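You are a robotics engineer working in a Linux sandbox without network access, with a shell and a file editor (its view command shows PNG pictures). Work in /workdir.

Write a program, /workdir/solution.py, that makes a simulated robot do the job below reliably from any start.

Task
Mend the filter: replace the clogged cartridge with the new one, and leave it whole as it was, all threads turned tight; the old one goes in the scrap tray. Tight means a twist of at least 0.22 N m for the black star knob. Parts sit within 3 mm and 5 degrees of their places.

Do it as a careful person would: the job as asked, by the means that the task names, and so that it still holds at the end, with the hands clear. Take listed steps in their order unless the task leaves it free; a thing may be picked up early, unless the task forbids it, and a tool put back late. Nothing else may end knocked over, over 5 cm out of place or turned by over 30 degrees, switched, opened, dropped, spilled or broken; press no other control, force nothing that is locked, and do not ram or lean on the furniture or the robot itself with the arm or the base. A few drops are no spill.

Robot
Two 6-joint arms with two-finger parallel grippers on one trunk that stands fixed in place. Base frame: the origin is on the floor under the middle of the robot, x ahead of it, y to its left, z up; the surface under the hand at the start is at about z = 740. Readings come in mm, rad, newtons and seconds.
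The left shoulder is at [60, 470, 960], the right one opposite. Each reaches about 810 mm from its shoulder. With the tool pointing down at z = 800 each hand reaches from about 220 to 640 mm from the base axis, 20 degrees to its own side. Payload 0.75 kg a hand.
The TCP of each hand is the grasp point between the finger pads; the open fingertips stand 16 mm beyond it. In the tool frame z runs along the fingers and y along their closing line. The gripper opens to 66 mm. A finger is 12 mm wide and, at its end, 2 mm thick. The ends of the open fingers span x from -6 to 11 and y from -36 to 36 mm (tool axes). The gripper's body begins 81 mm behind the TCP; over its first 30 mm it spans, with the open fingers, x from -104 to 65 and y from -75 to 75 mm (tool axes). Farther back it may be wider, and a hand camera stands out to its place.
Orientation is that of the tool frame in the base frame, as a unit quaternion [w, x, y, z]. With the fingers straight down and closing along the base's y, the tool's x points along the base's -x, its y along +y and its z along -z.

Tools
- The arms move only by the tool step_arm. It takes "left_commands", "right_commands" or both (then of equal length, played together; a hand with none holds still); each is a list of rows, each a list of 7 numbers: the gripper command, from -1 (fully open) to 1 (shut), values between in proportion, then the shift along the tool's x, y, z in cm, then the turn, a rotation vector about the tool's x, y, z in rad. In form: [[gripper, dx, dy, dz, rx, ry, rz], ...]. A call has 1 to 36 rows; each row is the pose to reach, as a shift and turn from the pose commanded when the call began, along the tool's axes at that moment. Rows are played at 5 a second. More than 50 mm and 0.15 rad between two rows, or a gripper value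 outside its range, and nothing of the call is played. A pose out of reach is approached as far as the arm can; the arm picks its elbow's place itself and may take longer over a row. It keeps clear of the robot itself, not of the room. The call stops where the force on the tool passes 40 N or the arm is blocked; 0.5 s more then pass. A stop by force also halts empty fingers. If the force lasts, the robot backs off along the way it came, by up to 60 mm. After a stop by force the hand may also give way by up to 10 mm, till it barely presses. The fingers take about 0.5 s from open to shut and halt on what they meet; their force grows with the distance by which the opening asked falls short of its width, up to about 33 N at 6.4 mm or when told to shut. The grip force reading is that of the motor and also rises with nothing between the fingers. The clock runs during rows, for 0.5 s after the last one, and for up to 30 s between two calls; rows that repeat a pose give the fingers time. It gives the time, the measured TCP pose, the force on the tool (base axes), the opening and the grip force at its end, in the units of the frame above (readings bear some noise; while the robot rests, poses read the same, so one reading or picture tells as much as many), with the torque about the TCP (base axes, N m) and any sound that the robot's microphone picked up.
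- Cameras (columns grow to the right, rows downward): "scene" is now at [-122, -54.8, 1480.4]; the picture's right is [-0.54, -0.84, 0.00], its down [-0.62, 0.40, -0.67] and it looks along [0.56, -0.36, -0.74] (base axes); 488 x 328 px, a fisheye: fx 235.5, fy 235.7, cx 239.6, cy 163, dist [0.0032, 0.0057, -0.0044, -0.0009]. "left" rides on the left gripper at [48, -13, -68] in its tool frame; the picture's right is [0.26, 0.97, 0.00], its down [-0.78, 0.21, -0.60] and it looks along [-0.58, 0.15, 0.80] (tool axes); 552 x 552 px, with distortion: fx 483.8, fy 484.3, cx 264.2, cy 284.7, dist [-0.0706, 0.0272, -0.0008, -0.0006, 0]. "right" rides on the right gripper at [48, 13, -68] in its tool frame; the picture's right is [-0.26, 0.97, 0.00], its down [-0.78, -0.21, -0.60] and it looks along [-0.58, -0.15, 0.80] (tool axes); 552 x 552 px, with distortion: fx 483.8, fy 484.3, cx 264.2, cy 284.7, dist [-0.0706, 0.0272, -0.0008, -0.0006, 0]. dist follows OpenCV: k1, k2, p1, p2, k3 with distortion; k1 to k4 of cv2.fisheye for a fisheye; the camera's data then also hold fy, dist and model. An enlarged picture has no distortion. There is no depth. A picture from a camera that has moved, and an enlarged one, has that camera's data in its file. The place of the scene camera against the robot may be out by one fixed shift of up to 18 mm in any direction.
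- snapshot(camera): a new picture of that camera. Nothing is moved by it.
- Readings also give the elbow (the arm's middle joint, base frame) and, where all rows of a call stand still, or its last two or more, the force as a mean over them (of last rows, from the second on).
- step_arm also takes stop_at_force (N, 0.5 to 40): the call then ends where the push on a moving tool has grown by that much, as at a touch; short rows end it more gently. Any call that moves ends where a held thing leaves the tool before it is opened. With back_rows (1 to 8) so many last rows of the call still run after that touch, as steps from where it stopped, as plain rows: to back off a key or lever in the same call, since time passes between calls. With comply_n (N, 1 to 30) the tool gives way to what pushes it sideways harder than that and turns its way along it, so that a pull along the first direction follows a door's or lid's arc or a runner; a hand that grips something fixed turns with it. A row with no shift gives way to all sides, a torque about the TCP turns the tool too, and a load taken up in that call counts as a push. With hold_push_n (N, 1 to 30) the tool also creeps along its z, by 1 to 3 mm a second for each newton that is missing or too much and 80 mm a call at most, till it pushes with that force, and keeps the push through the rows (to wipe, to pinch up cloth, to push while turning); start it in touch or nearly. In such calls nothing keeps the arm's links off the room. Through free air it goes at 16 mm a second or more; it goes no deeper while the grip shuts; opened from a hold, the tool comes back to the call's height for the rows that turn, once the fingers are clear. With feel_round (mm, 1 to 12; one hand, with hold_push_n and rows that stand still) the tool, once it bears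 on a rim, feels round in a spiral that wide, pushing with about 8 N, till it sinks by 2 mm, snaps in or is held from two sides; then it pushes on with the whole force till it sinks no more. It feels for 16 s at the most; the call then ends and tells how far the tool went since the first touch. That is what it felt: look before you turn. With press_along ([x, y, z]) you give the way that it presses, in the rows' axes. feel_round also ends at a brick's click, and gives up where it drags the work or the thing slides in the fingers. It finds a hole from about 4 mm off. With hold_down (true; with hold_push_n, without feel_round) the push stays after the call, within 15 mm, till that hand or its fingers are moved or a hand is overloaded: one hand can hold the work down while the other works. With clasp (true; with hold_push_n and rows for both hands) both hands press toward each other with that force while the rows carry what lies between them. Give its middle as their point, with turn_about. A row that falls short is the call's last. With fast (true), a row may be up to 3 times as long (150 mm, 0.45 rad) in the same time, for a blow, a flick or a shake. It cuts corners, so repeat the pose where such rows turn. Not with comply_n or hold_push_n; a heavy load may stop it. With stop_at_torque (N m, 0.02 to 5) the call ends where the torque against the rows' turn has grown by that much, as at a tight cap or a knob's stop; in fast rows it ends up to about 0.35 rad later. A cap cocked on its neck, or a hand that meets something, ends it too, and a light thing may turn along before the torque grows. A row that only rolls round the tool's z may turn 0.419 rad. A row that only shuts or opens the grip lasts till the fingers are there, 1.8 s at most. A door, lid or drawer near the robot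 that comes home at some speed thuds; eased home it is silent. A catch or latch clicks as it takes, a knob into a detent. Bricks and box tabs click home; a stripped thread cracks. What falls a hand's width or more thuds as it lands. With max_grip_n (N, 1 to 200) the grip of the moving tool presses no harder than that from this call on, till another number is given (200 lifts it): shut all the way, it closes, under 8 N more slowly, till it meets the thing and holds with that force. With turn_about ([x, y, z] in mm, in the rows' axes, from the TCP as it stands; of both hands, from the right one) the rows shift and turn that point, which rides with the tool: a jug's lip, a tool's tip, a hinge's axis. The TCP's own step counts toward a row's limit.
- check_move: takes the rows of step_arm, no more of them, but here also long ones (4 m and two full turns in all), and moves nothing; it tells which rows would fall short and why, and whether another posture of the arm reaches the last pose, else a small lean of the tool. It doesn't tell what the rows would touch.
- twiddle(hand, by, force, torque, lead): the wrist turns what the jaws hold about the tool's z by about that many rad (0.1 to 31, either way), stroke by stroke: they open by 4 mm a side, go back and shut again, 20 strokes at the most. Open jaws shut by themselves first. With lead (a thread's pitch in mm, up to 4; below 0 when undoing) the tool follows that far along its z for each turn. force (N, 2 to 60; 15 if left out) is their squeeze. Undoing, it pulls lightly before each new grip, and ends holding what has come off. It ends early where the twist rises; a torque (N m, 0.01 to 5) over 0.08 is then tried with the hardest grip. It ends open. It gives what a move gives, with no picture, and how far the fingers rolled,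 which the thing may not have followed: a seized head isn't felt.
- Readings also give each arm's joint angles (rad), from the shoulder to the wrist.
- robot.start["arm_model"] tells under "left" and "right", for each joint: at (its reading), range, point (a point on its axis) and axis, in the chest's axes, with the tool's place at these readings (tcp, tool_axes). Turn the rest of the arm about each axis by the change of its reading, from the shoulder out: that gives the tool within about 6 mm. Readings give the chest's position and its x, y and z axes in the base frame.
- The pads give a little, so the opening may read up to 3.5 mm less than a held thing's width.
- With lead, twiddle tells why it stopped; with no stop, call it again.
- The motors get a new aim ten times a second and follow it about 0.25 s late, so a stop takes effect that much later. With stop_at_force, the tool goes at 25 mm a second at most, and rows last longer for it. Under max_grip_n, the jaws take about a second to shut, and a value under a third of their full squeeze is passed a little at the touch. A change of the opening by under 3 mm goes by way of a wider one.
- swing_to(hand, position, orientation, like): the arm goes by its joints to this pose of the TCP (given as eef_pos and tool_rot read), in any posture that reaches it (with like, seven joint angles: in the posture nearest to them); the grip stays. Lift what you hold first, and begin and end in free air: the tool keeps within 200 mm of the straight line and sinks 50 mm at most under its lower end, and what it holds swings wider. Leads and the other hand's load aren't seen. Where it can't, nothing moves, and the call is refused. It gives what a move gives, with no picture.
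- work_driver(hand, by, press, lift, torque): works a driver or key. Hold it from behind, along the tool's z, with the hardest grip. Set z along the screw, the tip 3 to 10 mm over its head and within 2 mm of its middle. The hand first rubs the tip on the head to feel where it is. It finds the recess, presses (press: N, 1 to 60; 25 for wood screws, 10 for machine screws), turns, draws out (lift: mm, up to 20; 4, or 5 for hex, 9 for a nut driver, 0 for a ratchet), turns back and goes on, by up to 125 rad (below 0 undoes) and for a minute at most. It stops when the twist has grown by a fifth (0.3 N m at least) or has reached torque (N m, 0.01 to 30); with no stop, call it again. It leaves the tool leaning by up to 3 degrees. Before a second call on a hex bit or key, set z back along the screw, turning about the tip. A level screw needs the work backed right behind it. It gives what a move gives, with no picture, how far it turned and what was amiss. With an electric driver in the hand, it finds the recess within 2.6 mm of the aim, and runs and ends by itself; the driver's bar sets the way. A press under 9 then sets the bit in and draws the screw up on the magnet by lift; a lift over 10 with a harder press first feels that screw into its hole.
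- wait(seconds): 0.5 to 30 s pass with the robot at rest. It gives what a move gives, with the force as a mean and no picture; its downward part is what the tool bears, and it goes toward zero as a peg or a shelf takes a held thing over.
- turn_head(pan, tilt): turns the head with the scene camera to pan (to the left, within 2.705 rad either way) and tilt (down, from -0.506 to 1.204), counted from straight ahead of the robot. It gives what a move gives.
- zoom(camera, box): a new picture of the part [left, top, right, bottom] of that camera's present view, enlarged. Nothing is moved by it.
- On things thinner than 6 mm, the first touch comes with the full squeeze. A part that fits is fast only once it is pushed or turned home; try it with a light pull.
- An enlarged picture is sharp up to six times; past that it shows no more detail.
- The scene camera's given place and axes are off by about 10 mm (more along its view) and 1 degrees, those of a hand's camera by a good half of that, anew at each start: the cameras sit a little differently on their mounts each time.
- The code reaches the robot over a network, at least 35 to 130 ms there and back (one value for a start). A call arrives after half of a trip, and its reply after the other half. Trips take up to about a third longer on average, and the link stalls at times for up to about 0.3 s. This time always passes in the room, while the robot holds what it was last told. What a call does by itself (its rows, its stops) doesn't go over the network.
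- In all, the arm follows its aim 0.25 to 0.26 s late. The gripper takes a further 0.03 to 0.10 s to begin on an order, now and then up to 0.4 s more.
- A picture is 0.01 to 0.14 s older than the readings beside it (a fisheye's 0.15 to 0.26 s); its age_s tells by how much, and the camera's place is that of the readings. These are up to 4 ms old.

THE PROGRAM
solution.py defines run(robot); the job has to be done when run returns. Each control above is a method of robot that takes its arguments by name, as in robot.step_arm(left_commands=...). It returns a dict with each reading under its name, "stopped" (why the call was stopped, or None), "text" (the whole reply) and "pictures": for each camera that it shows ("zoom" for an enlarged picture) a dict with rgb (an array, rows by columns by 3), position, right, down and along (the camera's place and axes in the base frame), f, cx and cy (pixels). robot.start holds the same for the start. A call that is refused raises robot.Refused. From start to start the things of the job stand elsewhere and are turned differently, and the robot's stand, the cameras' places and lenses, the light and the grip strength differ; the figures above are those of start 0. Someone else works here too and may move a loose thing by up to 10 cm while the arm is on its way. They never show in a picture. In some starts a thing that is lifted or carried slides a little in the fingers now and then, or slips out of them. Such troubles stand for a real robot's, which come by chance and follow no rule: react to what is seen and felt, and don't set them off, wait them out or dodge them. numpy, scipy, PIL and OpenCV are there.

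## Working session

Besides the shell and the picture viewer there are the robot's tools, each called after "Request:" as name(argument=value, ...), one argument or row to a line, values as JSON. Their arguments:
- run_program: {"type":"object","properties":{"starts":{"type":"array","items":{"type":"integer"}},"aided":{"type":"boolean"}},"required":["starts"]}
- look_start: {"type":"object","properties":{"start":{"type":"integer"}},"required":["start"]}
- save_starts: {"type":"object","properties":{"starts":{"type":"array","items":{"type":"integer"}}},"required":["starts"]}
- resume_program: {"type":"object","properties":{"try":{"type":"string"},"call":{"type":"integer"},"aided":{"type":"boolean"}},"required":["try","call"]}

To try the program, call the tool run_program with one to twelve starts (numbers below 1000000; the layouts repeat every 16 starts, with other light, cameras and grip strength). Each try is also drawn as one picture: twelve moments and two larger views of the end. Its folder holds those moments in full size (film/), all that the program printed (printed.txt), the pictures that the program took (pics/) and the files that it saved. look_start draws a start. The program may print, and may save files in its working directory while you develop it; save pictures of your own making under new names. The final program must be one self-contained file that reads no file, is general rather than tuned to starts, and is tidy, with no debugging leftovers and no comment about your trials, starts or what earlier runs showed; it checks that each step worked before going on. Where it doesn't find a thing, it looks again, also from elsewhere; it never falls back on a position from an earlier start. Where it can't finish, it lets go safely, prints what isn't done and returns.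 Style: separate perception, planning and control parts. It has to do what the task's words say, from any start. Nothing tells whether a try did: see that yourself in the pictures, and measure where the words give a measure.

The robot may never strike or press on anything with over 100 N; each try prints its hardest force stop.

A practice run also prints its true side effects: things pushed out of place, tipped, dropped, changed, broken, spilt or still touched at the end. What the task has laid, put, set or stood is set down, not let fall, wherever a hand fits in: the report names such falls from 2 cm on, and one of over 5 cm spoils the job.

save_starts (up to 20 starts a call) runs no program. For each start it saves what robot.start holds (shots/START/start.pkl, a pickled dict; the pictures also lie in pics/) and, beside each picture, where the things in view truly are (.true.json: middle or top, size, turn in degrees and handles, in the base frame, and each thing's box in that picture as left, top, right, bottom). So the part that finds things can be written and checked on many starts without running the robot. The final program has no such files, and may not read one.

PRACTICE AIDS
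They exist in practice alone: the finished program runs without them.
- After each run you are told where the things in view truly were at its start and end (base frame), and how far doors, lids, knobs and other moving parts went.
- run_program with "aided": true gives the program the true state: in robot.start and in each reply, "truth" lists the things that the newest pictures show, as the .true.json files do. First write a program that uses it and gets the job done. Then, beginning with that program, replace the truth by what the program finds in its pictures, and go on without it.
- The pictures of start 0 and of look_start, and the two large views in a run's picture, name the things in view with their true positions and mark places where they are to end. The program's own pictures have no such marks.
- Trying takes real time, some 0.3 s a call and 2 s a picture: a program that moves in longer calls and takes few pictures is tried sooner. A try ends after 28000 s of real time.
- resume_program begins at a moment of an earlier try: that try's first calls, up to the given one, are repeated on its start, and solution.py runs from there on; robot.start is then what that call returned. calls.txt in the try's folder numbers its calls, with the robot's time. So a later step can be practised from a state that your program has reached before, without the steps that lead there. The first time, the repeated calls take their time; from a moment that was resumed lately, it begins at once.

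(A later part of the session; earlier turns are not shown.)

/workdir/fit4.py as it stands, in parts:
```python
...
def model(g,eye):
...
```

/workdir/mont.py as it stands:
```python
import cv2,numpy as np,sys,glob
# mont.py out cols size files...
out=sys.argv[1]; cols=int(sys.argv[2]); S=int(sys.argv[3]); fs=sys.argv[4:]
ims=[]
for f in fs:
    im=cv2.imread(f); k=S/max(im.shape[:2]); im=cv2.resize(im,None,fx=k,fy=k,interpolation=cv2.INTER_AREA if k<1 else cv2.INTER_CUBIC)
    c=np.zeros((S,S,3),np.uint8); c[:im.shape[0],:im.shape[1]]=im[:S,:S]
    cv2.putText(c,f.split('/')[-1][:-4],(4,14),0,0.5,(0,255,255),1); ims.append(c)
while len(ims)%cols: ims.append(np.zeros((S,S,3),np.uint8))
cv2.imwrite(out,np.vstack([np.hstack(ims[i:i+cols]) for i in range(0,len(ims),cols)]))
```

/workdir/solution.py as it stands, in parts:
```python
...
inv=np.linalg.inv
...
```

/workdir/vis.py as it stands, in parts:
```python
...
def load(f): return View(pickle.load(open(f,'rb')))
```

```bash
cd /workdir; mkdir -p src; cat > src/a_geom.py <<'EOF'
"""Replace the cartridge of the rinse filter and close the filter again.

Lengths are in mm, angles in rad, and poses are 4 x 4 matrices in the base frame.
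"""
import cv2
import numpy as np
from numpy.linalg import inv, norm
from scipy.linalg import cho_factor, cho_solve
from scipy.spatial.transform import Rotation

# =====================================================================================
# Geometry
# =====================================================================================

DEG = np.pi / 180
UP = np.array([0.0, 0.0, 1.0])
TABLE = 740.0


def pose(position=(0, 0, 0), rotation=None):
    matrix = np.eye(4)
    matrix[:3, 3] = position
    if rotation is not None:
        matrix[:3, :3] = rotation
    return matrix


def turn(rotvec):
    return Rotation.from_rotvec(rotvec).as_matrix()


def rotvec_of(rotation):
    return Rotation.from_matrix(rotation).as_rotvec()


def shift(x=0.0, y=0.0, z=0.0):
    return pose((x, y, z))


def spin(angle):
    return pose(rotation=turn(UP * angle))


def twist(vector):
    """Pose made of a shift and a rotation vector."""
    return pose(vector[:3], turn(vector[3:]))


def untwist(matrix):
    return np.r_[matrix[:3, 3], rotvec_of(matrix[:3, :3])]


def apply(matrix, points):
    return np.asarray(points) @ matrix[:3, :3].T + matrix[:3, 3]


def gap(goal, start):
    """Shift and turn, along the base's axes, that lead from start to goal."""
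    return np.r_[goal[:3, 3] - start[:3, 3], rotvec_of(goal[:3, :3] @ start[:3, :3].T)]


def nudged(start, step):
    """Inverse of gap."""
    return pose(start[:3, 3] + step[:3], turn(step[3:]) @ start[:3, :3])


def between(start, goal, count):
    step = gap(goal, start)
    return [nudged(start, step * (i + 1) / count) for i in range(count)]


def skew(v):
    return np.array([[0, -v[2], v[1]], [v[2], 0, -v[0]], [-v[1], v[0], 0]])


def adjoint(matrix):
    """Carries small twists from the frame of the pose to the frame that it is given in."""
    rotation = matrix[:3, :3]
    return np.block([[rotation, skew(matrix[:3, 3]) @ rotation], [np.zeros((3, 3)), rotation]])


def spread(*sigmas):
    """Covariance of a twist from three shifts (mm) and three turns (degrees)."""
    return np.diag((np.array(sigmas, float) * [1, 1, 1, DEG, DEG, DEG]) ** 2)


def unit(vector):
    return vector / np.maximum(norm(vector, axis=-1, keepdims=True), 1e-9)


def wrap(angle, period=2 * np.pi):
    return (angle + period / 2) % period - period / 2


def heading(angle):
    return np.array([np.cos(angle), np.sin(angle), 0.0])


def yaw_of(matrix):
    return np.arctan2(matrix[1, 0] - matrix[0, 1], matrix[0, 0] + matrix[1, 1])


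def tilt_of(matrix):
    return np.arccos(np.clip(matrix[2, 2], -1, 1))


def hand_pose(position, yaw, pitch=0.0):
    """Fingers down, the camera facing along yaw; with pitch the fingers point ahead."""
    return pose(position, turn(UP * yaw) @ turn([0, np.pi - pitch, 0]))


def facing(hand):
    """The yaw of hand_pose."""
    return np.arctan2(-hand[0, 1], hand[1, 1])

EOF
cat > src/b_shapes.py <<'EOF'

# =====================================================================================
# Perception: models of the parts
# =====================================================================================


def line(start, end, count):
    """A curve is an array of rows: a point and its tangent."""
    start, end = np.array(start, float), np.array(end, float)
    points = start + (np.arange(count)[:, None] + 0.5) / count * (end - start)
    return np.c_[points, np.tile(unit(end - start), (count, 1))]


def ring(radius, z, count, x=0.0, y=0.0):
    angle = np.arange(count) * 2 * np.pi / count
    cos, sin, one = np.cos(angle), np.sin(angle), np.ones(count)
    return np.c_[x + radius * cos, y + radius * sin, z * one, -sin, cos, 0 * one]


def frame(half_x, half_y, z, pitch=5.0):
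    corners = [(-half_x, -half_y, z), (half_x, -half_y, z), (half_x, half_y, z), (-half_x, half_y, z)]
    return np.vstack([line(a, b, int(norm(np.subtract(a, b)) / pitch))
                      for a, b in zip(corners, corners[1:] + corners[:1])])


class Shape:
    """The edges that a thing shows, and the boxes and upright drums that hide what lies behind it.

    A box is (low corner, high corner); a drum is (x, y, radius, bottom, top, number of points
    on each of its side outlines).
    """

    def __init__(self, curves=(), boxes=(), drums=()):
        self.curves = np.vstack([np.zeros((0, 6)), *curves])
        self.boxes = np.reshape(boxes, (-1, 2, 3)).astype(float)
        self.drums = np.reshape(drums, (-1, 6)).astype(float)

    def __add__(self, other):
        return Shape([self.curves, other.curves], np.r_[self.boxes, other.boxes], np.r_[self.drums, other.drums])

    def at(self, x=0.0, y=0.0, z=0.0):
        return Shape([self.curves + [x, y, z, 0, 0, 0]], self.boxes + [x, y, z], self.drums + [x, y, 0, z, z, 0])

    def bulk(self):
        """The same solids without any edges."""
        return Shape((), self.boxes, self.drums * [1, 1, 1, 1, 1, 0])

    def outline(self, eye):
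        curves = [self.curves]
        for x, y, radius, bottom, top, count in self.drums[self.drums[:, 5] > 0]:
            towards = np.arctan2(eye[1] - y, eye[0] - x)
            aside = np.arccos(min(radius / max(np.hypot(eye[0] - x, eye[1] - y), 1e-6), 1.0))
            for side in (-1, 1):
                foot = [x, y, 0] + radius * heading(towards + side * aside)
                curves.append(line(*[foot + UP * (bottom + 1), foot + UP * (top - 1)][::side], int(count)))
        return np.vstack(curves)

    def hides(self, points, eye, slack=0.4):
        rays = points - eye
        rays[np.abs(rays) < 1e-9] = 1e-9
        spans = []
        for low, high in self.boxes:
            a, b = (low + slack - eye) / rays, (high - slack - eye) / rays
            spans.append((np.minimum(a, b).max(1), np.maximum(a, b).min(1)))
        for x, y, radius, bottom, top, _ in self.drums:
            offset = eye[:2] - (x, y)
            square, middle = (rays[:, :2] ** 2).sum(1), -rays[:, :2] @ offset
            half = np.sqrt(np.maximum(middle ** 2 - square * (offset @ offset - (radius - slack) ** 2), 0))
            a, b = (bottom + slack - eye[2]) / rays[:, 2], (top - slack - eye[2]) / rays[:, 2]
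            spans.append((np.maximum((middle - half) / square, np.minimum(a, b)),
                          np.minimum((middle + half) / square, np.maximum(a, b))))
        hidden = np.zeros(len(points), bool)
        for enter, leave in spans:
            hidden |= (enter < leave) & (enter < 1) & (leave > 0)
        return hidden


# Each part's frame lies in the middle of its foot. The filter's long side runs along its y.
FLANGE_Z = 70.0
STUD_Y = 58.0
HOOD_PLATE = 8.0
KNOB_Z = FLANGE_Z + HOOD_PLATE

HOUSING = Shape(
    [frame(54.6, 84.9, 7.2), frame(54.6, 84.9, 0.0), frame(39.2, 73.0, 69.8), frame(39.2, 73.0, 59.8),
     *(ring(5.3, 8.1, 8, x, y) for x in (-46.1, 46.1) for y in (-76.2, 76.2))],
    [((-54.6, -84.9, 0), (54.6, 84.9, 7.2)), ((-39.2, -73, 59.8), (39.2, 73, 69.8)), ((-14, -78, 26), (14, 78, 54))],
    [(0, 0, 37.1, 8, 59, 6)])
HOOD = Shape(
    [frame(35.3, 70.3, 8.0), ring(31.5, 8.0, 30), ring(10.0, 86.0, 20)],
    [((-35.3, -70.3, 0), (35.3, 70.3, 8))],
    [(0, 0, 31.5, 9, 57, 10), (0, 0, 22.0, 56, 64, 0), (0, 0, 11.8, 66, 85, 5)])
KNOB = Shape([ring(9.2, 23.2, 20), ring(4.1, 23.2, 10)], (), [(0, 0, 20.0, 9, 23, 0), (0, 0, 9.0, 0, 9, 0)])


def finger_outline(width):
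    """Edges of both fingers in the tool frame, as the hand's camera sees them."""
    curves = []
    for side in (-1, 1):
        corners = np.array([(13.8, 13.45, -10), (8.7, 1.86, 16), (8.7, 0, 16), (-1.1, -0.1, 16), (-17.9, 4.6, -30)])
        a, b, c, d, e = (corners + [0, width / 2, 0]) * [1, side, 1]
        curves += [line(*ends[::side], count) for ends, count in (((a, b), 20), ((c, d), 8), ((d, e), 25))]
    return np.vstack(curves)


def finger_hull(width, side):
    """Points whose convex hull holds one finger."""
    corners = np.array([(8.7, 0, 16), (8.7, 1.9, 16), (-1.1, 0, 16), (-1.1, 1.9, 16), (19, 25, -35), (19, 45, -40),
                        (19, 3, -35), (-21.5, 5.5, -40), (-21.5, 40, -40)])
    return (corners + [0, width / 2, 0]) * [1, side, 1]

EOF
cat > src/c_vision.py <<'EOF'

# =====================================================================================
# Perception: pictures, and fitting models to them
# =====================================================================================


class Picture:
    """One camera picture with its lens; camera is the camera's pose as well as it is known."""

    def __init__(self, data):
        self.rgb = data["rgb"]
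        self.size = np.array(self.rgb.shape[1::-1])
        self.focal = np.array([data["f"], data.get("fy", data["f"])], float)
        self.centre = np.array([data["cx"], data["cy"]], float)
        self.lens = np.array(data.get("dist", np.zeros(5)), float)
        self.fisheye = data.get("model") == "fisheye"
        self.camera = pose(data["position"], turn(rotvec_of(np.c_[data["right"], data["down"], data["along"]])))
        self.tones = cv2.GaussianBlur(np.sqrt(self.rgb.astype(np.float32) / 255 + 0.004), (0, 0), 0.8)
        self.covered = np.zeros(self.rgb.shape[:2], bool)
        self._nearness = None

    def project(self, points):
        """Pixels of points that are given in the camera's frame."""
        k = self.lens
        if self.fisheye:
            angle = np.arctan2(norm(points[..., :2], axis=-1), points[..., 2])[..., None]
            flat = unit(points[..., :2]) * angle * np.polyval([*k[::-1], 1], angle ** 2)
        else:
            flat = np.clip(points[..., :2] / np.maximum(points[..., 2:], 1e-3), -20, 20)
            r2 = np.minimum((flat ** 2).sum(-1, keepdims=True), 1.5)
            skewed = np.array([k[3], k[2]])
            flat = flat * (1 + k[0] * r2 + k[1] * r2 ** 2 + 2 * (flat @ skewed)[..., None]) + r2 * skewed
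        return flat * self.focal + self.centre

    def pixels_of(self, points):
        return self.project(apply(inv(self.camera), points))

    def rays(self, pixels):
        """Directions, in the base frame, in which the pixels look."""
        matrix = np.array([[self.focal[0], 0, self.centre[0]], [0, self.focal[1], self.centre[1]], [0, 0, 1]])
        undistort = cv2.fisheye.undistortPoints if self.fisheye else cv2.undistortPoints
        flat = undistort(np.array(pixels, float).reshape(-1, 1, 2), matrix, self.lens)[:, 0]
        return unit(np.c_[flat, np.ones(len(flat))]) @ self.camera[:3, :3].T

    def on_level(self, pixels, z):
        """Where the rays of the pixels meet the level z."""
        rays = self.rays(pixels)
        return self.camera[:3, 3] + rays * ((z - self.camera[2, 3]) / rays[:, 2])[:, None]

    def shows(self, pixels, border=4):
        inside = ((pixels > border) & (pixels < self.size - 1 - border)).all(-1)
        column, row = np.moveaxis(np.clip(pixels, 0, self.size - 1).astype(int), -1, 0)
        return inside & ~self.covered[row, column]

    def sample(self, pixels, image=None):
        return cv2.remap(self.tones if image is None else image, pixels.astype(np.float32), None,
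                         cv2.INTER_LINEAR, borderMode=cv2.BORDER_REPLICATE)

    def cover_fingers(self, mount, width):
        mask = np.zeros(self.rgb.shape[:2], np.uint8)
        for side in (-1, 1):
            hull = apply(inv(mount), finger_hull(width, side))
            hull = hull[hull[:, 2] > 3]
            flat = hull[:, :2] / hull[:, 2:] * self.focal + self.centre
            cv2.fillConvexPoly(mask, cv2.convexHull(flat.astype(np.int32)), 1)
        self.covered = cv2.dilate(mask, np.ones((13, 13), np.uint8)) > 0

    def trace(self, curves, placed):
        """Pixels and normals of curves whose frame has the pose `placed` in the camera's frame."""
        pixels = self.project(apply(placed, curves[:, :3]))
        along = unit(self.project(apply(placed, curves[:, :3] + 0.1 * curves[:, 3:])) - pixels)
        return pixels, np.c_[along[:, 1], -along[:, 0]]

    def seek_edges(self, pixels, normals, reach, rising=False):
        """Offset along each normal to the likeliest edge, and whether there is one."""
        steps = np.arange(-reach - 1, reach + 1.01, 0.5)
        spots = pixels[:, None] + normals[:, None] * steps[:, None]
        along = (normals[:, ::-1] * [-1, 1])[:, None]
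        profile = sum(self.sample(spots + along * aside) for aside in (-1.5, 0, 1.5)) / 3
        slope = profile[:, 2:] - profile[:, :-2]
        strength = norm(slope, axis=2)
        if rising:
            strength *= slope.sum(2) > 0
        before, here, after = strength[:, :-2], strength[:, 1:-1], strength[:, 2:]
        steps = steps[2:-2]
        merit = np.minimum(here, 0.06) ** 0.7 * (1 + here) * np.exp(-(steps / reach) ** 2)
        merit *= (here >= before) & (here > after)
        best = np.arange(len(pixels)), merit.argmax(1)
        bend = np.minimum(before[best] - 2 * here[best] + after[best], -1e-9)
        offsets = steps[best[1]] + 0.25 * np.clip((before[best] - after[best]) / bend, -1, 1)
        return offsets, (merit[best] > 0) & (here[best] > 0.012)

    def nearness(self):
        """For twelve directions, how near each pixel is to an edge; clutter counts for less."""
        if self._nearness is None:
            dx, dy = (cv2.Sobel(self.tones, cv2.CV_32F, *order) * 500 for order in ((1, 0), (0, 1)))
            channel = (dx ** 2 + dy ** 2).argmax(2)[..., None]
            dx, dy = (np.take_along_axis(d, channel, 2)[..., 0] for d in (dx, dy))
            edges = cv2.Canny(dx.astype(np.int16), dy.astype(np.int16), 35, 60, L2gradient=True) > 0
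            edges &= ~self.covered
            direction = np.arctan2(dy, dx)
            maps = []
            for angle in np.arange(12) * np.pi / 12:
                apart = ~(edges & (np.abs(np.cos(direction - angle)) > 0.97))
                near = np.exp(-cv2.distanceTransform(apart.astype(np.uint8), cv2.DIST_L2, 3) ** 2 / 18)
                maps.append(np.pad(near - 0.6 * cv2.blur(near, (41, 41)), 1))
            self._nearness = np.array(maps)
        return self._nearness

    def match(self, pixels, normals, shifts):
        """How well the outline lies on edges at each of the shifts."""
        direction = np.round(np.arctan2(normals[:, 1], normals[:, 0]) * 12 / np.pi).astype(int) % 12
        spots = np.clip(np.round(pixels + shifts[:, None]).astype(int) + 1, 0, self.size + 1)
        return self.nearness()[direction, spots[..., 1], spots[..., 0]].mean(1)


class Fit:
    """A shape's pose in the camera's frame, with what speaks for it."""

    def __init__(self, placed, share=0.0, count=0, information=None, surprise=0.0):
        self.placed = placed
        self.share = share
        self.count = count
        self.information = np.zeros((6, 6)) if information is None else information
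        self.surprise = surprise

    def merit(self):
        return self.share * min(self.count / 30, 1) - 0.004 * self.surprise


def visible_edges(picture, shape, placed, others):
    """Edges of the shape that the picture should show; others are (shape, pose in the camera's frame)."""
    eye = inv(placed)[:3, 3]
    curves = shape.outline(eye)
    pixels, normals = picture.trace(curves, placed)
    seen = picture.shows(pixels) & ~shape.hides(curves[:, :3], eye)
    for other, where in others:
        seen &= ~other.hides(apply(inv(where) @ placed, curves[:, :3]), inv(where)[:3, 3], slack=-0.8)
    return curves[seen], pixels[seen], normals[seen]


def pixel_rates(picture, curves, placed):
    """Change of each pixel with each part of a twist of the shape: (points, 2, 6)."""
    pixels = picture.project(apply(placed, curves[:, :3]))
    return np.stack([(picture.project(apply(placed @ twist(step), curves[:, :3])) - pixels) / step.sum()
                     for step in np.diag([0.01] * 3 + [1e-4] * 3)], axis=2)


def refine(picture, shape, placed, expected, doubt, others=(), reaches=(8, 6, 4, 3, 2)):
    """Draw the shape onto the nearest edges; doubt is the covariance of its expected pose."""
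    prior = inv(doubt)
    fit = Fit(placed)
    for reach in reaches:
        curves, pixels, normals = visible_edges(picture, shape, placed, others)
        if len(curves) < 8:
            return Fit(placed)
        offsets, found = picture.seek_edges(pixels, normals, reach)
        rates = np.einsum("nij,ni->nj", pixel_rates(picture, curves, placed), normals)
        away = untwist(inv(expected) @ placed)
        step = np.zeros(6)
        for scale in np.maximum([reach / 2, reach / 4, 0, 0], 0.6):
            weights = found / (1 + ((offsets - rates @ step) / scale) ** 2)
            information = rates.T @ (weights[:, None] * rates)
            step = np.linalg.solve(information + prior, rates.T @ (weights * offsets) - prior @ away)
        placed = placed @ twist(step)
        share = np.mean(found & (np.abs(offsets - rates @ step) < 0.9))
        fit = Fit(placed, share, len(curves), information, (away + step) @ prior @ (away + step))
    return fit


def search(picture, shape, expected, doubt, others=(), tries=4):
    """Find the shape within about three sigmas of its expected pose."""
    curves, pixels, normals = visible_edges(picture, shape, expected, others)
    if len(curves) < 8:
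        return Fit(expected)
    # The twists that shift the outline in the picture are tried on a grid, the others at random.
    rates = pixel_rates(picture, curves, expected)
    mean_rate = rates.mean(0)
    wander = mean_rate @ doubt @ mean_rate.T + 1e-3 * np.eye(2)
    gain = doubt @ mean_rate.T @ inv(wander)
    rest = doubt - gain @ mean_rate @ doubt
    half = np.minimum(3.3 * np.sqrt(np.diag(wander)), 120) // 3 * 3
    shifts = np.mgrid[-half[0]:half[0] + 1:3, -half[1]:half[1] + 1:3].reshape(2, -1).T
    unlikely = 0.004 * np.einsum("ni,ij,nj->n", shifts, inv(wander), shifts)
    blur = np.sqrt(np.einsum("nij,jk,nik->n", rates, rest, rates).mean())
    draws = np.random.default_rng(0).multivariate_normal(np.zeros(6), rest, int(min(blur ** 2 / 2, 40)),
                                                         check_valid="ignore")
    candidates = []
    for draw in [np.zeros(6), *draws]:
        scores = picture.match(*picture.trace(curves[::1 + len(curves) // 200], expected @ twist(draw)), shifts)
        best = (scores - unlikely).argmax()
        candidates.append((scores[best] - unlikely[best], draw + gain @ shifts[best]))
    candidates.sort(key=lambda candidate: -candidate[0])
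    starts = [expected] + [expected @ twist(step) for _, step in candidates[:tries]]
    return max((refine(picture, shape, start, expected, doubt, others) for start in starts), key=Fit.merit)


def find_mount(views, nominal):
    """The hand camera's pose in the tool frame, from (picture, opening) views of the dark fingers."""
    grid = np.mgrid[-13:13.1:1, -13:13.1:1, -24:24.1:3].reshape(3, -1).T
    contrast = np.zeros(len(grid))
    for picture, width in views:
        curves = finger_outline(width)[::3]
        _, normals = picture.trace(curves, inv(nominal))
        pixels = picture.project(apply(inv(nominal), curves[:, :3]) - grid[:, None])
        rise = (picture.sample(pixels - 4 * normals) - picture.sample(pixels + 4 * normals)).mean(2)
        contrast += np.clip(rise, -0.12, 0.12).mean(1)
    expected = inv(nominal)
    placed = inv(nominal @ pose(grid[contrast.argmax()]))
    prior = inv(adjoint(nominal) @ spread(4, 4, 8, 0.4, 0.4, 0.4) @ adjoint(nominal).T)
    share = 0.0
    for reach in (12, 8, 5, 3, 2):
        rates, offsets = [], []
        total = 0
        for picture, width in views:
            curves = finger_outline(width)
            pixels, normals = picture.trace(curves, placed)
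            offset, found = picture.seek_edges(pixels, -normals, reach, rising=True)
            shown = picture.shows(pixels)
            rates.append(np.einsum("nij,ni->nj", pixel_rates(picture, curves, placed), -normals)[found & shown])
            offsets.append(offset[found & shown])
            total += shown.sum()
        rates, offsets = np.vstack(rates), np.concatenate(offsets)
        away = untwist(inv(expected) @ placed)
        step = np.zeros(6)
        for scale in np.maximum([reach / 2, reach / 4, 0, 0], 0.5):
            weights = 4 / (1 + ((offsets - rates @ step) / scale) ** 2)
            step = np.linalg.solve(rates.T @ (weights[:, None] * rates) + prior,
                                   rates.T @ (weights * offsets) - prior @ away)
        placed = placed @ twist(step)
        share = np.sum(np.abs(offsets - rates @ step) < 1) / total
    return inv(placed), share

EOF
cat > src/e_arm.py <<'EOF'

# =====================================================================================
# Control: one arm
# =====================================================================================

SIDES = {"left": 1, "right": -1}
JOINTS = [0, 1, 3, 4, 5, 6]
OPEN = 66.0
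NOMINAL_MOUNT = {"left": pose((47.6, -12.7, -68.3), turn([-0.54397, -0.41916, 1.26430])),
                 "right": pose((47.6, 12.7, -68.3), turn([-0.44883, -0.58271, 1.75925]))}


class Trouble(Exception):
    """A step could not be done."""


class Kinematics:
    def __init__(self, model, chest):
        self.at = np.array(model["at"])[JOINTS]
        self.limits = np.array(model["range"])[JOINTS]
        self.points = np.array(model["point"])[JOINTS] + chest
        self.axes = unit(np.array(model["axis"])[JOINTS])
        self.tool = pose(np.add(model["tcp"], chest), turn(rotvec_of(np.transpose(model["tool_axes"]))))
        self.shoulder = self.points[1]

    def forward(self, angles):
        """The tool's pose, its Jacobian, and a point on each joint."""
        link, axes, points = np.eye(4), [], []
        for axis, point, rotation in zip(self.axes, self.points, turn(self.axes * (angles - self.at)[:, None])):
            axes.append(link[:3, :3] @ axis)
            points.append(apply(link, point))
            link = link @ pose(point - rotation @ point, rotation)
        tool, axes, points = link @ self.tool, np.array(axes), np.array(points)
        return tool, np.r_[np.cross(axes, tool[:3, 3] - points).T, axes.T], points

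    def inverse(self, goal, angles):
        for _ in range(30):
            tool, jacobian, _ = self.forward(angles)
            step = np.linalg.lstsq(jacobian, gap(goal, tool), rcond=1e-7)[0]
            size = np.abs(step).max()
            angles = angles + step * min(1, 0.3 / max(size, 1e-9))
            angles[2] = max(angles[2], 0.3)
            if size < 1e-5:
                break
        return angles


class ErrorField:
    """How the hand's true pose differs from its reading: a Gaussian process over the arm's postures.

    It holds offsets of the joints, of the arm's foot and of the camera, and a small part that
    varies from posture to posture.
    """

    SCALES = np.r_[[0.5 * DEG] * 3, [2.4 * DEG] * 3, [7.0] * 3, [0.25 * DEG] * 2, 0.7 * DEG, [0.5] * 3, [0.3 * DEG] * 3]
    LOCAL = spread(0.45, 0.45, 0.45, 0.14, 0.14, 0.14)
    NOISE = spread(0.12, 0.12, 0.12, 0.05, 0.05, 0.04)

    def __init__(self, kinematics):
        self.kinematics = kinematics
        self.postures, self.features, self.errors, self.noises = [], [], [], []
        self.factor = self.weights = None

    def _features(self, angles):
        tool, jacobian, _ = self.kinematics.forward(angles)
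        foot = adjoint(pose((400, 0, TABLE) - tool[:3, 3]))
        return np.c_[jacobian, foot, np.kron(np.eye(2), tool[:3, :3])] * self.SCALES

    def _kernel(self, postures, features):
        """Covariance between the errors at these postures and those that were observed."""
        apart = ((np.array(postures)[:, None] - np.array(self.postures)) ** 2).sum(2)
        return np.vstack(features) @ np.vstack(self.features).T + np.kron(np.exp(-apart / 0.6), self.LOCAL)

    def observe(self, angles, error, doubt):
        self.postures.append(angles)
        self.features.append(self._features(angles))
        self.errors.append(error)
        self.noises.append(doubt + self.NOISE)
        matrix = self._kernel(self.postures, self.features)
        for i, noise in enumerate(self.noises):
            matrix[6 * i:6 * i + 6, 6 * i:6 * i + 6] += noise
        self.factor = cho_factor(matrix)
        self.weights = cho_solve(self.factor, np.concatenate(self.errors))

    def mean(self, angles):
        return self._kernel([angles], [self._features(angles)]) @ self.weights if self.errors else np.zeros(6)

    def doubt(self, angles):
        features = self._features(angles)
        doubt = features @ features.T + self.LOCAL + self.NOISE
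        if self.errors:
            kernel = self._kernel([angles], [features])
            doubt -= kernel @ cho_solve(self.factor, kernel.T)
        return doubt


class Arm:
    """Moves one hand to true poses, in spite of friction in the joints and errors in the readings.

    A joint only moves once its command leads it by a certain angle, which differs with the
    direction. Paths are commanded with that lead, which is learned from every move.
    """

    def __init__(self, robot, name):
        self.robot, self.name, self.side = robot, name, SIDES[name]
        self.kinematics = Kinematics(robot.start["arm_model"][name], np.array(robot.start["chest position"]))
        self.field = ErrorField(self.kinematics)
        self.mount = NOMINAL_MOUNT[name]
        self.opening = OPEN
        self.learned = np.zeros((2, 6))
        self.read(robot.start)
        self.command = self.reading

    # ---- state

    def read(self, reply):
        w, x, y, z = reply[self.name + "_tool_rot"]
        self.reading = pose(reply[self.name + "_eef_pos"], Rotation.from_quat([x, y, z, w]).as_matrix())
        self.angles = self.kinematics.inverse(self.reading, np.array(reply[self.name + "_joint angles"])[JOINTS])
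        self.width = reply[self.name + "_width"]
        self.force = np.array(reply[self.name + "_ft_force"])
        self.torque = np.array(reply[self.name + "_wrist_torque"])
        self.stopped = reply["stopped"]
        self.reply = reply

    @property
    def pose(self):
        return nudged(self.reading, self.field.mean(self.angles))

    def angles_for(self, goal, near):
        """Joint readings at which the hand truly has this pose."""
        for _ in range(2):
            near = self.kinematics.inverse(nudged(goal, -self.field.mean(near)), near)
        return near

    def look(self):
        picture = Picture(self.robot.snapshot(camera=self.name)["pictures"][self.name])
        self.read(self.robot.step_arm(**{self.name + "_commands": [[self._grip(), 0, 0, 0, 0, 0, 0]]})) if False else None
        picture.camera = self.pose @ self.mount
        picture.cover_fingers(self.mount, self.width)
        return picture

    # ---- moving

    def _grip(self):
        return float(1 - 2 * self.opening / OPEN)

    def _leads(self, angles):
        """The leads at which the joints begin to move backwards and forwards."""
        _, _, points = self.kinematics.forward(angles)
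        upper, fore = norm(points[2, :2] - points[1, :2]), norm(points[4, :2] - points[2, :2])
        shoulder = 12.3 + 0.09 * upper + 0.047 * fore
        return np.array([[-3.1, -shoulder, -15, -2.8, -4.4, -4.1], [2.5, -3.2, 2.2, 3.7, 5.3, 3.6]]) / 1000 + self.learned

    def play(self, rows, **options):
        """Command rows of (joint angles, opening)."""
        poses = [self.kinematics.forward(angles)[0] for angles, _ in rows]
        for first in range(0, len(rows), 36):
            part = [[1 - 2 * opening / OPEN, *(untwist(inv(self.command) @ goal) * [0.1, 0.1, 0.1, 1, 1, 1])]
                    for goal, (_, opening) in zip(poses[first:first + 36], rows[first:])]
            self.read(self.robot.step_arm(**{self.name + "_commands": np.round(part, 5).tolist()}, **options))
            self.command, self.opening = poses[first + len(part) - 1], rows[first + len(part) - 1][1]
            if self.stopped:
                self.command = self.reading
                return

    def follow(self, path, opening=None, learn=True, **options):
        """Go through the joint angles of the path, a row each, and come to rest at the last."""
        opening = self.opening if opening is None else opening
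        joints = np.arange(6)
        start = self.angles
        marks = np.array([start, *path])
        ways = np.zeros(6)
        rows = []
        for i, angles in enumerate(marks):
            ahead = marks[min(i + 1, len(path))] - marks[max(i - 1, 0)]
            ways = np.where(np.abs(ahead) > 4e-4, np.sign(ahead), ways)
            low, high = self._leads(angles)
            middle = (low + high) / 2
            rows.append((angles + middle + ways * (high - low) / 2 * (0.8 if i == 0 else 1), opening))
        rows += [rows[-1], rows[-1], (marks[-1] + middle, opening)]
        self.play(self._within_limits(rows), **options)
        if learn and not self.stopped:
            short = np.clip(marks[-1] - self.angles, -0.012, 0.012) * np.abs(ways)
            self.learned[(ways > 0).astype(int), joints] += 0.8 * short

    def _within_limits(self, rows):
        """The rows, with more between them where a step is too long for the robot."""
        result = []
        before, angles_before = self.command, self.kinematics.inverse(self.command, self.angles)
        for angles, opening in rows:
            after = self.kinematics.forward(angles)[0]
            step = gap(after, before)
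            count = int(max(norm(step[:3]) / 46, norm(step[3:]) / 0.14)) + 1
            result += [(angles_before + (angles - angles_before) * (i + 1) / count, opening) for i in range(count)]
            before, angles_before = after, angles
        return result

    def path_to(self, goals, pace):
        """Joint angles along straight lines through the true poses, at most pace mm apart."""
        path, here, angles = [], self.pose, self.angles
        for goal in goals:
            step = gap(goal, here)
            for stop in between(here, goal, int(max(norm(step[:3]) / pace, norm(step[3:]) / 0.12)) + 1):
                angles = self.angles_for(stop, angles)
                path.append(angles)
            here = goal
        return path

    def move(self, *goals, pace=30.0, **options):
        self.follow(self.path_to(goals, pace), **options)

    def miss(self, goal, tip=(0, 0, 0)):
        """How far the tip, a point in the tool frame, and the hand's axes are from the goal."""
        step = gap(goal @ pose(tip), self.pose @ pose(tip))
        return norm(step[:3]), norm(step[3:])

    def settle(self, goal, within=0.6, tip=(0, 0, 0), pace=8.0, tries=6):
        for _ in range(tries):
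            distance, angle = self.miss(goal, tip)
            if distance < within and angle < within * DEG:
                return True
            self.move(goal, pace=pace)
        return False

    def set_opening(self, opening, **options):
        rest = self.kinematics.inverse(self.command, self.angles)
        self.play([(rest, opening)] * 2, **options)

    def swing(self, goal):
        """Go to a pose in free air by the joints, which also makes the commanded pose known."""
        x, y, z, w = Rotation.from_matrix(goal[:3, :3]).as_quat()
        self.read(self.robot.swing_to(hand=self.name, position=goal[:3, 3].tolist(), orientation=[w, x, y, z]))
        self.command = goal

    # ---- learning where the hand truly is

    def locate(self, picture, shape, where, others=()):
        """Correct the hand's pose by a fixed shape in its picture; others are (shape, pose)."""
        hand = self.pose
        to_shape = adjoint(inv(where) @ pose(hand[:3, 3]))
        view = inv(picture.camera)
        doubt = to_shape @ self.field.doubt(self.angles) @ to_shape.T
        fit = search(picture, shape, view @ where, 2 * doubt, [(other, view @ at) for other, at in others])
        if fit.share < 0.55 or fit.count < 50:
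            return fit
        camera = where @ inv(fit.placed)
        noise = inv(to_shape.T @ fit.information @ to_shape + inv(spread(30, 30, 30, 10, 10, 10)))
        self.field.observe(self.angles, gap(camera @ inv(self.mount), self.reading), noise)
        picture.camera = camera
        return fit

EOF
cat > dbg.py <<'EOF'

import pickle, time
np.set_printoptions(precision=2,suppress=True,linewidth=170)
DD=np.r_[1,1,1,57.3,57.3,57.3]
def overlay(pic,items,name,k=1):
    im=cv2.resize((255*(pic.rgb[:,:,::-1]/255.)**0.7).astype(np.uint8),None,fx=k,fy=k,interpolation=cv2.INTER_CUBIC)
    for shape,where in items:
        others=[(s,inv(pic.camera)@w) for s,w in items if s is not shape]
        for u in visible_edges(pic,shape,inv(pic.camera)@where,others)[1]: cv2.circle(im,tuple(np.round(((u+.5)*k-.5)*16).astype(int)),14,(0,255,255),-1,cv2.LINE_AA,4)
    cv2.imwrite(name+'.png',im)
def keep(pic,name,**k):
    cv2.imwrite(name+'.png',pic.rgb[:,:,::-1]); d={a:b for a,b in pic.__dict__.items() if a not in('tones','_nearness')}; d.update(k); pickle.dump(d,open(name+'.pkl','wb'))
def unkeep(f):
    d=pickle.load(open(f,'rb')); p=Picture.__new__(Picture); p.__dict__.update(d); p._nearness=None
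    p.tones=cv2.GaussianBlur(np.sqrt(p.rgb.astype(np.float32)/255+0.004),(0,0),0.8); return p
def state(a,tag=''):
    P=a.pose; print('%-8s'%tag,a.reply['clock'],P[:3,3],'lean',P[:2,2]*57.3,'yaw %.1f'%(facing(P)*57.3),'F',a.force,'Tz',a.torque[2],'w',a.width,a.stopped or '')
def truth(r,name): return [(t['centre'],t['yaw'],t['tilt'],t['foot_top_z']) for t in r['truth'] if t['name']==name]
def dump(arms,name): pickle.dump([{k:v for k,v in a.__dict__.items() if k not in('robot','reply','field','kinematics')}|{'fd':{k:v for k,v in a.field.__dict__.items() if k!='kinematics'},'kin':a.kinematics.__dict__} for a in arms],open(name,'wb'))
EOF
cat > b.sh <<'EOF'
#!/bin/bash
# library + debug helpers + stdin -> solution.py
cd /workdir; cat src/*.py dbg.py - > solution.py
EOF
cat > lib.sh <<'EOF'
#!/bin/bash
cd /workdir; cat src/*.py dbg.py > lib.py
EOF
chmod +x b.sh lib.sh; ./lib.sh; cat > t1.py <<'EOF'
from lib import *
import glob
CL=HOUSING+HOOD.at(z=70)+KNOB.at(y=58,z=78)+KNOB.at(y=-58,z=78)
class Rb: pass
for d in sorted(glob.glob('runs/005_start*'))[:6]:
    F,am=pickle.load(open(d+'/F.pkl','rb')); F=pose(F+[0,0,740])
    for h in('left','right'):
        P=[pickle.load(open(f'{d}/f_{h}_{w}.pkl','rb')) for w in(66,36)]
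        t=time.time(); M,sh=find_mount([(Picture(p),p['read'][h+'_width']) for p in P],NOMINAL_MOUNT[h]); t=time.time()-t
        rb=Rb(); rb.start=dict(P[0]['read'],arm_model=am); a=Arm(rb,h); a.mount=M; s=''; t0=time.time()
        for f in sorted(glob.glob(f'{d}/v_{h}_*.pkl')):
            p=pickle.load(open(f,'rb')); a.read(p['read']); pic=Picture(p); P0=a.pose; pic.camera=P0@M; pic.cover_fingers(M,66)
            fit=a.locate(pic,CL,F); e=gap(pic.camera@inv(M),P0); s+=' %.2f/%.1f'%(fit.share,norm(e[:3]))
        print(d[9:],h[0],'%.2f'%sh,untwist(inv(NOMINAL_MOUNT[h])@M)*DD,s,'%.1f %.1f'%(t,time.time()-t0))
EOF
python3 t1.py
```

```text
start0 l 1.00 [-0.21 -2.8   9.66  0.11  0.09 -0.18]  0.93/5.0 0.93/0.2 0.93/0.7 0.93/0.5 0.81/0.5 0.81/0.2 0.87/0.7 0.88/0.2 0.89/0.5 0.92/0.1 0.86/0.1 0.91/0.2 0.79/0.3 0.82/0.2 0.1 2.1
start0 r 1.00 [-1.49 -8.17  3.43  0.14 -0.39  0.68]  0.89/4.0 0.88/0.2 0.87/0.4 0.87/0.2 0.80/1.1 0.81/0.2 0.86/0.5 0.86/0.1 0.75/0.8 0.76/0.3 0.87/0.1 0.82/0.4 0.83/0.3 0.81/0.2 0.1 2.1
start1 l 1.00 [-0.45 -1.19  0.63  0.23  0.08  0.06]  0.90/10.8 0.90/0.2 0.86/0.8 0.92/0.3 0.79/0.6 0.79/0.4 0.90/0.4 0.88/0.2 0.85/0.6 0.84/0.4 0.87/0.2 0.89/0.1 0.90/0.2 0.85/0.3 0.1 2.2
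start1 r 1.00 [ 2.18  3.47 19.72  0.13 -0.57  0.47]  0.93/3.1 0.90/0.3 0.87/0.5 0.86/0.4 0.83/0.4 0.80/0.2 0.83/0.7 0.86/0.6 0.71/0.8 0.73/0.1 0.89/0.2 0.76/0.4 0.75/0.4 0.86/0.2 0.1 2.1
start11 l 1.00 [ 2.51  0.44 -1.07 -0.13 -0.17 -0.13]  0.91/5.8 0.92/0.1 0.91/0.3 0.93/0.1 0.77/0.2 0.77/0.2 0.87/0.7 0.88/0.3 0.80/1.0 0.79/0.3 0.88/0.7 0.80/0.2 0.88/0.4 0.88/0.3 0.1 2.1
start11 r 1.00 [-0.51 -2.08  7.87 -0.28  0.19  0.49]  0.92/5.7 0.93/0.4 0.94/0.3 0.92/0.3 0.73/0.3 0.72/0.2 0.85/0.3 0.76/0.2 0.72/0.6 0.75/0.2 0.87/0.3 0.91/0.2 0.85/0.5 0.85/0.2 0.1 2.1
start12 l 1.00 [-0.58  2.28  5.35 -0.12  0.16 -0.1 ]  0.91/12.8 0.92/0.1 0.92/0.4 0.93/0.3 0.82/0.6 0.78/0.3 0.90/0.3 0.90/0.2 0.85/0.7 0.84/0.2 0.88/0.2 0.92/0.1 0.87/0.3 0.87/0.0 0.1 2.1
start12 r 0.99 [-2.47  0.56 -0.97 -0.09  0.31  0.14]  0.84/6.7 0.81/0.6 0.85/0.5 0.81/0.2 0.90/0.6 0.84/0.5 0.85/0.7 0.76/0.2 0.81/0.3 0.82/0.2 0.86/0.4 0.88/0.3 0.83/0.2 0.83/0.1 0.1 2.2
start13 l 1.00 [-0.82 -2.17 -8.52  0.78  0.85  0.24]  0.89/7.9 0.83/0.5 0.94/0.9 0.91/0.3 0.79/0.5 0.83/0.1 0.87/0.6 0.91/0.3 0.84/1.0 0.80/0.9 0.90/0.3 0.90/0.3 0.88/0.3 0.89/0.3 0.1 2.2
start13 r 1.00 [4.41 2.42 8.46 0.2  0.11 0.13]  0.91/8.5 0.92/1.1 0.90/0.8 0.87/0.2 0.82/2.1 0.24/0.0 0.90/2.3 0.27/0.0 0.86/3.9 0.91/2.5 0.90/2.7 0.85/0.8 0.88/0.7 0.88/0.2 0.1 2.2
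start2 l 1.00 [ 0.74 -0.63 -5.41  0.42  0.3  -0.21]  0.91/4.7 0.90/0.4 0.89/0.5 0.88/0.3 0.79/0.4 0.79/0.5 0.85/0.9 0.87/0.1 0.83/0.7 0.76/0.1 0.80/0.6 0.82/0.1 0.89/0.2 0.85/0.2 0.1 2.2
start2 r 1.00 [ 5.26 -8.18  4.86  0.44 -0.37 -0.09]  0.91/4.5 0.90/0.2 0.94/0.4 0.94/0.2 0.79/1.3 0.79/0.3 0.90/0.2 0.93/0.3 0.78/0.8 0.77/0.3 0.85/0.2 0.85/0.2 0.87/0.1 0.85/0.1 0.1 2.1
```

```bash
cd /workdir; sed -i '/if False else None/d' src/e_arm.py; cat >> dbg.py <<'EOF'
def boot(robot,h):
    F=pose(np.array(truth(robot.start,'filter hood')[0][0])*[1,1,0]+[0,0,740]); A={n:Arm(robot,n) for n in SIDES}
    for n,a in A.items(): a.swing(hand_pose([F[0,3]-20,F[1,3]+a.side*400,920 if n==h else 1000],0,-15*DEG))
    a=A[h]; V=[]
    for w in(40,66):
        a.set_opening(w); V.append((Picture(robot.snapshot(camera=h)['pictures'][h]),a.width))
    a.mount,sh=find_mount(V,a.mount); print('mount',sh)
    return F,a,A
def resume(robot,f):
    A={}
    for d in pickle.loads(f):
        a=Arm.__new__(Arm); a.robot=robot; a.kinematics=Kinematics.__new__(Kinematics); a.kinematics.__dict__.update(d.pop('kin')); a.field=ErrorField(a.kinematics); a.field.__dict__.update(d.pop('fd')); a.__dict__.update(d); a.read(robot.start); A[a.name]=a
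    return A
CLOSED=HOUSING+HOOD.at(z=70)+KNOB.at(y=58,z=78)+KNOB.at(y=-58,z=78)
def loc(a,F,shape,name=None,others=()):
    P=a.pose; p=a.look(); f=a.locate(p,shape,F,others); print('  loc %.2f %d'%(f.share,f.count),gap(a.pose,P)*DD)
    if name: keep(p,name,F=F,hand=a.pose,width=a.width)
    return p
EOF
./b.sh <<'EOF'
def run(robot):
    F,a,A=boot(robot,'left'); f=F[:3,3]
    a.move(hand_pose(f+[-60,150,220],-60*DEG)); state(a); loc(a,F,CLOSED)
    a.move(hand_pose(f+[0,140,170],-90*DEG)); state(a); loc(a,F,CLOSED,'k0')
    for z in(135,115,99):
        G=hand_pose(f+[0,58-1,z],-90*DEG)
        if z==135: a.set_opening(52)
        for i in range(4):
            a.move(G,pace=10); state(a,'z%d'%z)
            if a.miss(G)[0]<0.5: break
        loc(a,F,CLOSED,'k%d'%z)
    print(a.learned*1000)
    a.settle(G); a.set_opening(0); state(a,'grip'); keep(a.look(),'g0')
    a.set_opening(46); state(a,'open')
    dump(A.values(),'st.pkl')
    for i in range(2):
        r=robot.twiddle(hand='left',by=-3.14,force=30,lead=-1.25); a.read(r); state(a,'tw'); print({k:v for k,v in r.items() if k not in robot.start}); keep(a.look(),'t%d'%i); print(truth(robot.snapshot(camera='left'),'black star knob'))
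EOF
```

```text
(no output)
```

Request:
run_program(
  starts=[2],
  aided=true,
)

```text
start 2: the program ran to its end; ended at 95 s after 40 calls; force stops 0; side effects: none; picture: runs/008_start2/film.png
truly, at the start (base frame, mm): cartridge middle [370.0, -196.0, 782.0], turned -43.0 degrees; filter hood middle [315.0, 20.0, 853.0], turned -90.0 degrees; black star knob middle [315.0, 78.0, 830.0], turned -90.0 degrees; black star knob middle [315.0, -38.0, 830.0], turned -90.0 degrees; scrap top [395.0, 270.0, 744.0], turned -90.0 degrees; scrap tray middle [395.0, 270.0, 755.0], turned -90.0 degrees; leaflet middle [650.0, 29.0, 873.0], turned -96.0 degrees
truly, at the end (base frame, mm): cartridge middle [370.0, -196.0, 782.0], turned -43.0 degrees; filter hood middle [315.0, 20.0, 853.0], turned -90.0 degrees; black star knob middle [315.0, 78.0, 830.0], turned 76.0 degrees; black star knob middle [315.0, -38.0, 830.0], turned -90.0 degrees; scrap top [395.0, 270.0, 744.0], turned -90.0 degrees; scrap tray middle [395.0, 270.0, 755.0], turned -90.0 degrees; leaflet middle [650.0, 29.0, 873.0], turned -96.0 degrees
 -89.7 F [ 1.2 -2.1  0.2] Tz -0.01 w 66.0 
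  loc 0.90 314 [-0.28 -0.47 -0.56  0.05 -0.05 -0.19]
z135     18.3 [314.3   76.84 873.73] lean [0.02 0.31] yaw -90.0 F [ 0.1 -0.8 -0.4] Tz 0.01 w 52.1 
z135     20.0 [314.58  76.45 873.9 ] lean [-0.07  0.08] yaw -90.2 F [ 2.2 -1.3 -0.1] Tz -0.04 w 52.1 
z135     21.6 [314.58  78.04 874.21] lean [0.09 0.07] yaw -90.0 F [ 0.7 -0.5 -0.8] Tz -0.02 w 52.1 
z135     23.3 [314.06  78.05 874.49] lean [-0.16 -0.  ] yaw -90.0 F [-2.2  2.1 -0.7] Tz 0.01 w 52.1 
  loc 0.76 247 [-0.31 -0.58  0.12  0.08  0.09  0.01]
z115     25.5 [316.56  76.52 855.79] lean [ 0.27 -0.2 ] yaw -90.1 F [ 0.  -0.3 -0.3] Tz -0.03 w 52.1 
z115     27.1 [314.29  77.84 852.83] lean [-0.2   0.45] yaw -90.0 F [-1.2  1.7 -1.7] Tz 0.06 w 52.1 
z115     28.9 [315.66  75.63 855.58] lean [ 0.12 -0.2 ] yaw -89.8 F [-0.5  0.7 -1.7] Tz 0.0 w 52.1 
z115     30.6 [315.28  77.14 855.21] lean [-0.04  0.13] yaw -90.0 F [ 0.4 -1.8  0.7] Tz -0.01 w 52.1 
  loc 0.74 209 [ 0.1   0.11 -0.05 -0.03 -0.05 -0.01]
z99      32.8 [315.15  77.97 839.33] lean [ 0.14 -0.09] yaw -89.9 F [-1.8  2.5 -0.1] Tz 0.03 w 52.1 
z99      34.6 [316.13  75.16 839.31] lean [ 0.13 -0.25] yaw -90.2 F [ 0.3 -1.2 -0.4] Tz -0.02 w 52.1 
z99      36.3 [315.86  76.97 839.54] lean [ 0.22 -0.01] yaw -90.2 F [ 0.4  0.4 -0.7] Tz 0.0 w 52.1 
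z99      37.9 [314.67  77.98 838.16] lean [-0.01  0.23] yaw -89.7 F [-1.  2. -1.] Tz 0.01 w 52.1 
  loc 0.71 208 [-0.21  0.12 -0.04 -0.01  0.03 -0.01]
[[ 0.52 -2.21  3.29  4.74  4.61  4.39]
 [-0.8  -2.36 -2.56  0.12 -5.33 -7.18]]
grip     47.6 [314.85  77.09 838.89] lean [ 0.03 -0.02] yaw -90.4 F [ 0.6  0.5 -0.2] Tz 0.03 w 35.6 
open     49.0 [314.85  76.99 838.99] lean [ 0.03 -0.02] yaw -90.4 F [ 0.6 -0.9  0.2] Tz -0.01 w 45.6 
tw       81.7 [314.08  78.21 844.88] lean [0.5 0.4] yaw -55.1 F [-0.2  0.9  0.6] Tz 0.01 w 54.9 it turns too hard, or the strokes slip, at about 1.93 N m
{'left_mean force': [-0.41, 0.69, 0.74], 'right_mean force': [0.44, 0.14, -0.15], 'fingers rolled': -2.094, 'strokes': 4}
[([315.0, 78.0, 830.0], 58.0, 0, [818.0, 842.0]), ([315.0, -38.0, 830.0], -90.0, 0, [818.0, 841.0])]
tw       94.2 [310.07  82.96 845.77] lean [0.57 1.92] yaw -49.9 F [-2.   3.3  0.3] Tz 0.0 w 54.9 it turns too hard, or the strokes slip, at about 1.81 N m
{'left_mean force': [-2.46, 3.84, 1.19], 'right_mean force': [0.22, 0.42, -0.03], 'fingers rolled': -0.105, 'strokes': 2}
[([315.0, 78.0, 830.0], 76.0, 0, [819.0, 842.0]), ([315.0, -38.0, 830.0], -90.0, 0, [818.0, 841.0])]
```

```bash
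cd /workdir/runs/008_start2; python3 ../../mont.py ../../tmp/a.png 3 480 k135.png k115.png k99.png g0.png t0.png t1.png
```

```text
(no output)
```

View /workdir/tmp/a.png

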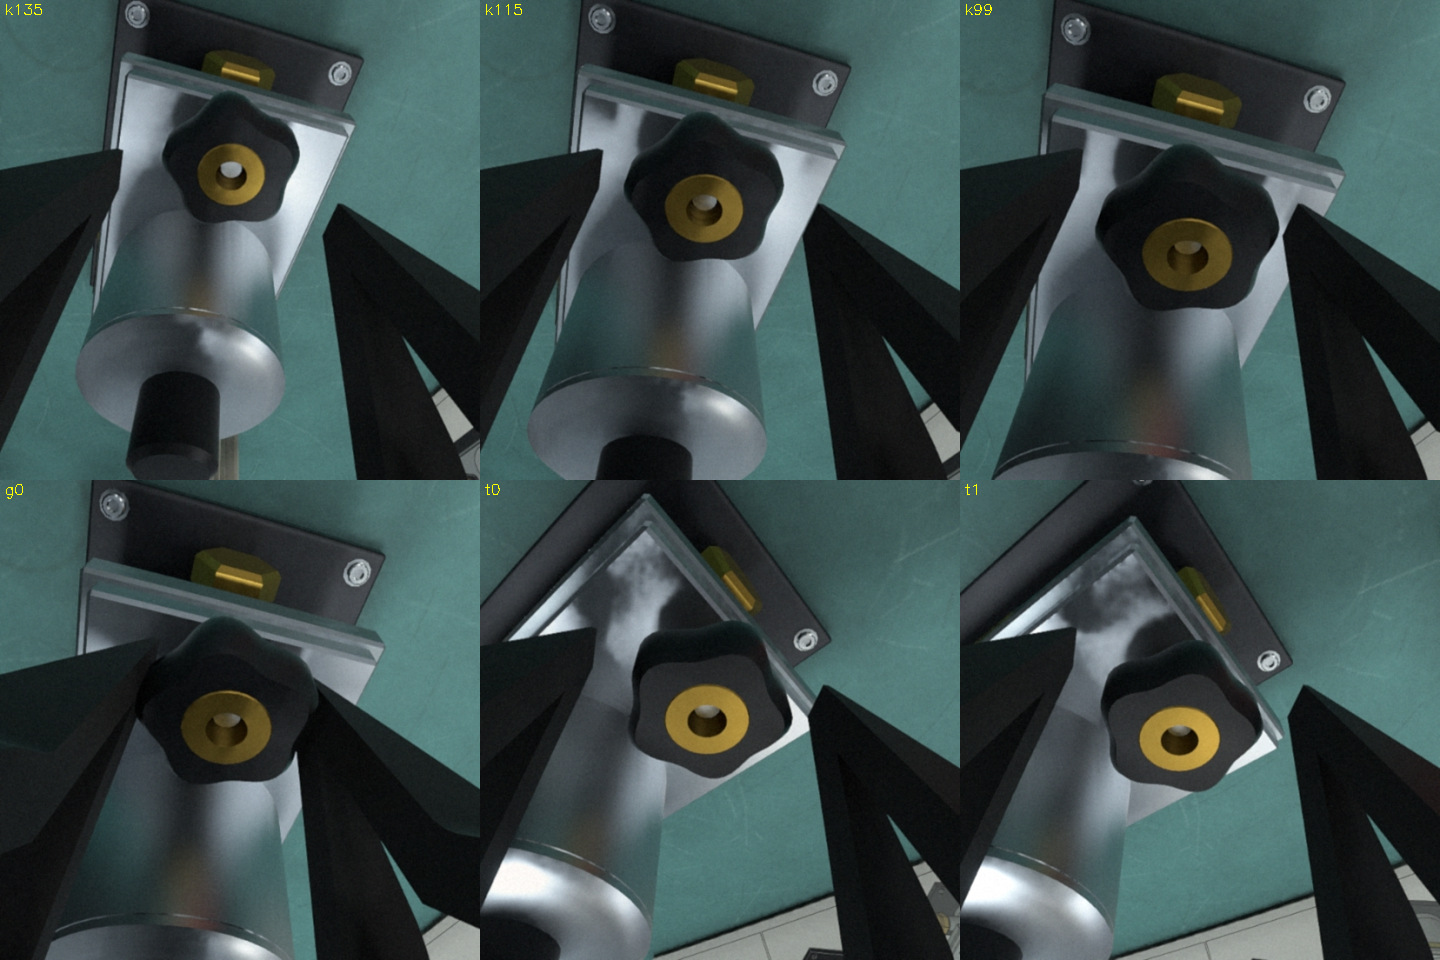

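```bash
cd /workdir; ./b.sh <<'EOF'
def run(robot):
    a=Arm(robot,'left'); a.swing(hand_pose([470,200,900],-90*DEG)); K=a.kinematics
    q=K.inverse(a.command,a.angles); out={}
    for j in range(6):
        L=[]; p0=a.reading; J=K.forward(a.angles)[1]; q=K.inverse(a.command,a.angles); q0=q.copy()
        ds=[3]*14+[-3]*(14 if j not in(1,2) else 0)+([-30]+[-3]*16 if j==1 else [-10]+[-3]*14 if j==2 else [])
        for d in ds:
            q=q.copy(); q[j]+=d/1000; a.play([(q,66)])
            e=gap(a.reading,p0); m=e[:3]@J[:3,j]/(J[:3,j]@J[:3,j]) if j<5 else e[3:]@J[3:,j]
            L.append(((q[j]-q0[j])*1000,m*1000,a.reply['left_joint angles'][JOINTS[j]]*1000))
        L=np.array(L); print('J',j); print(' '.join('%d:%.1f(%d)'%(l[0]+.01*np.sign(l[0]),l[1],l[2]-L[0,2]) for l in L))
EOF
```

```text
(no output)
```

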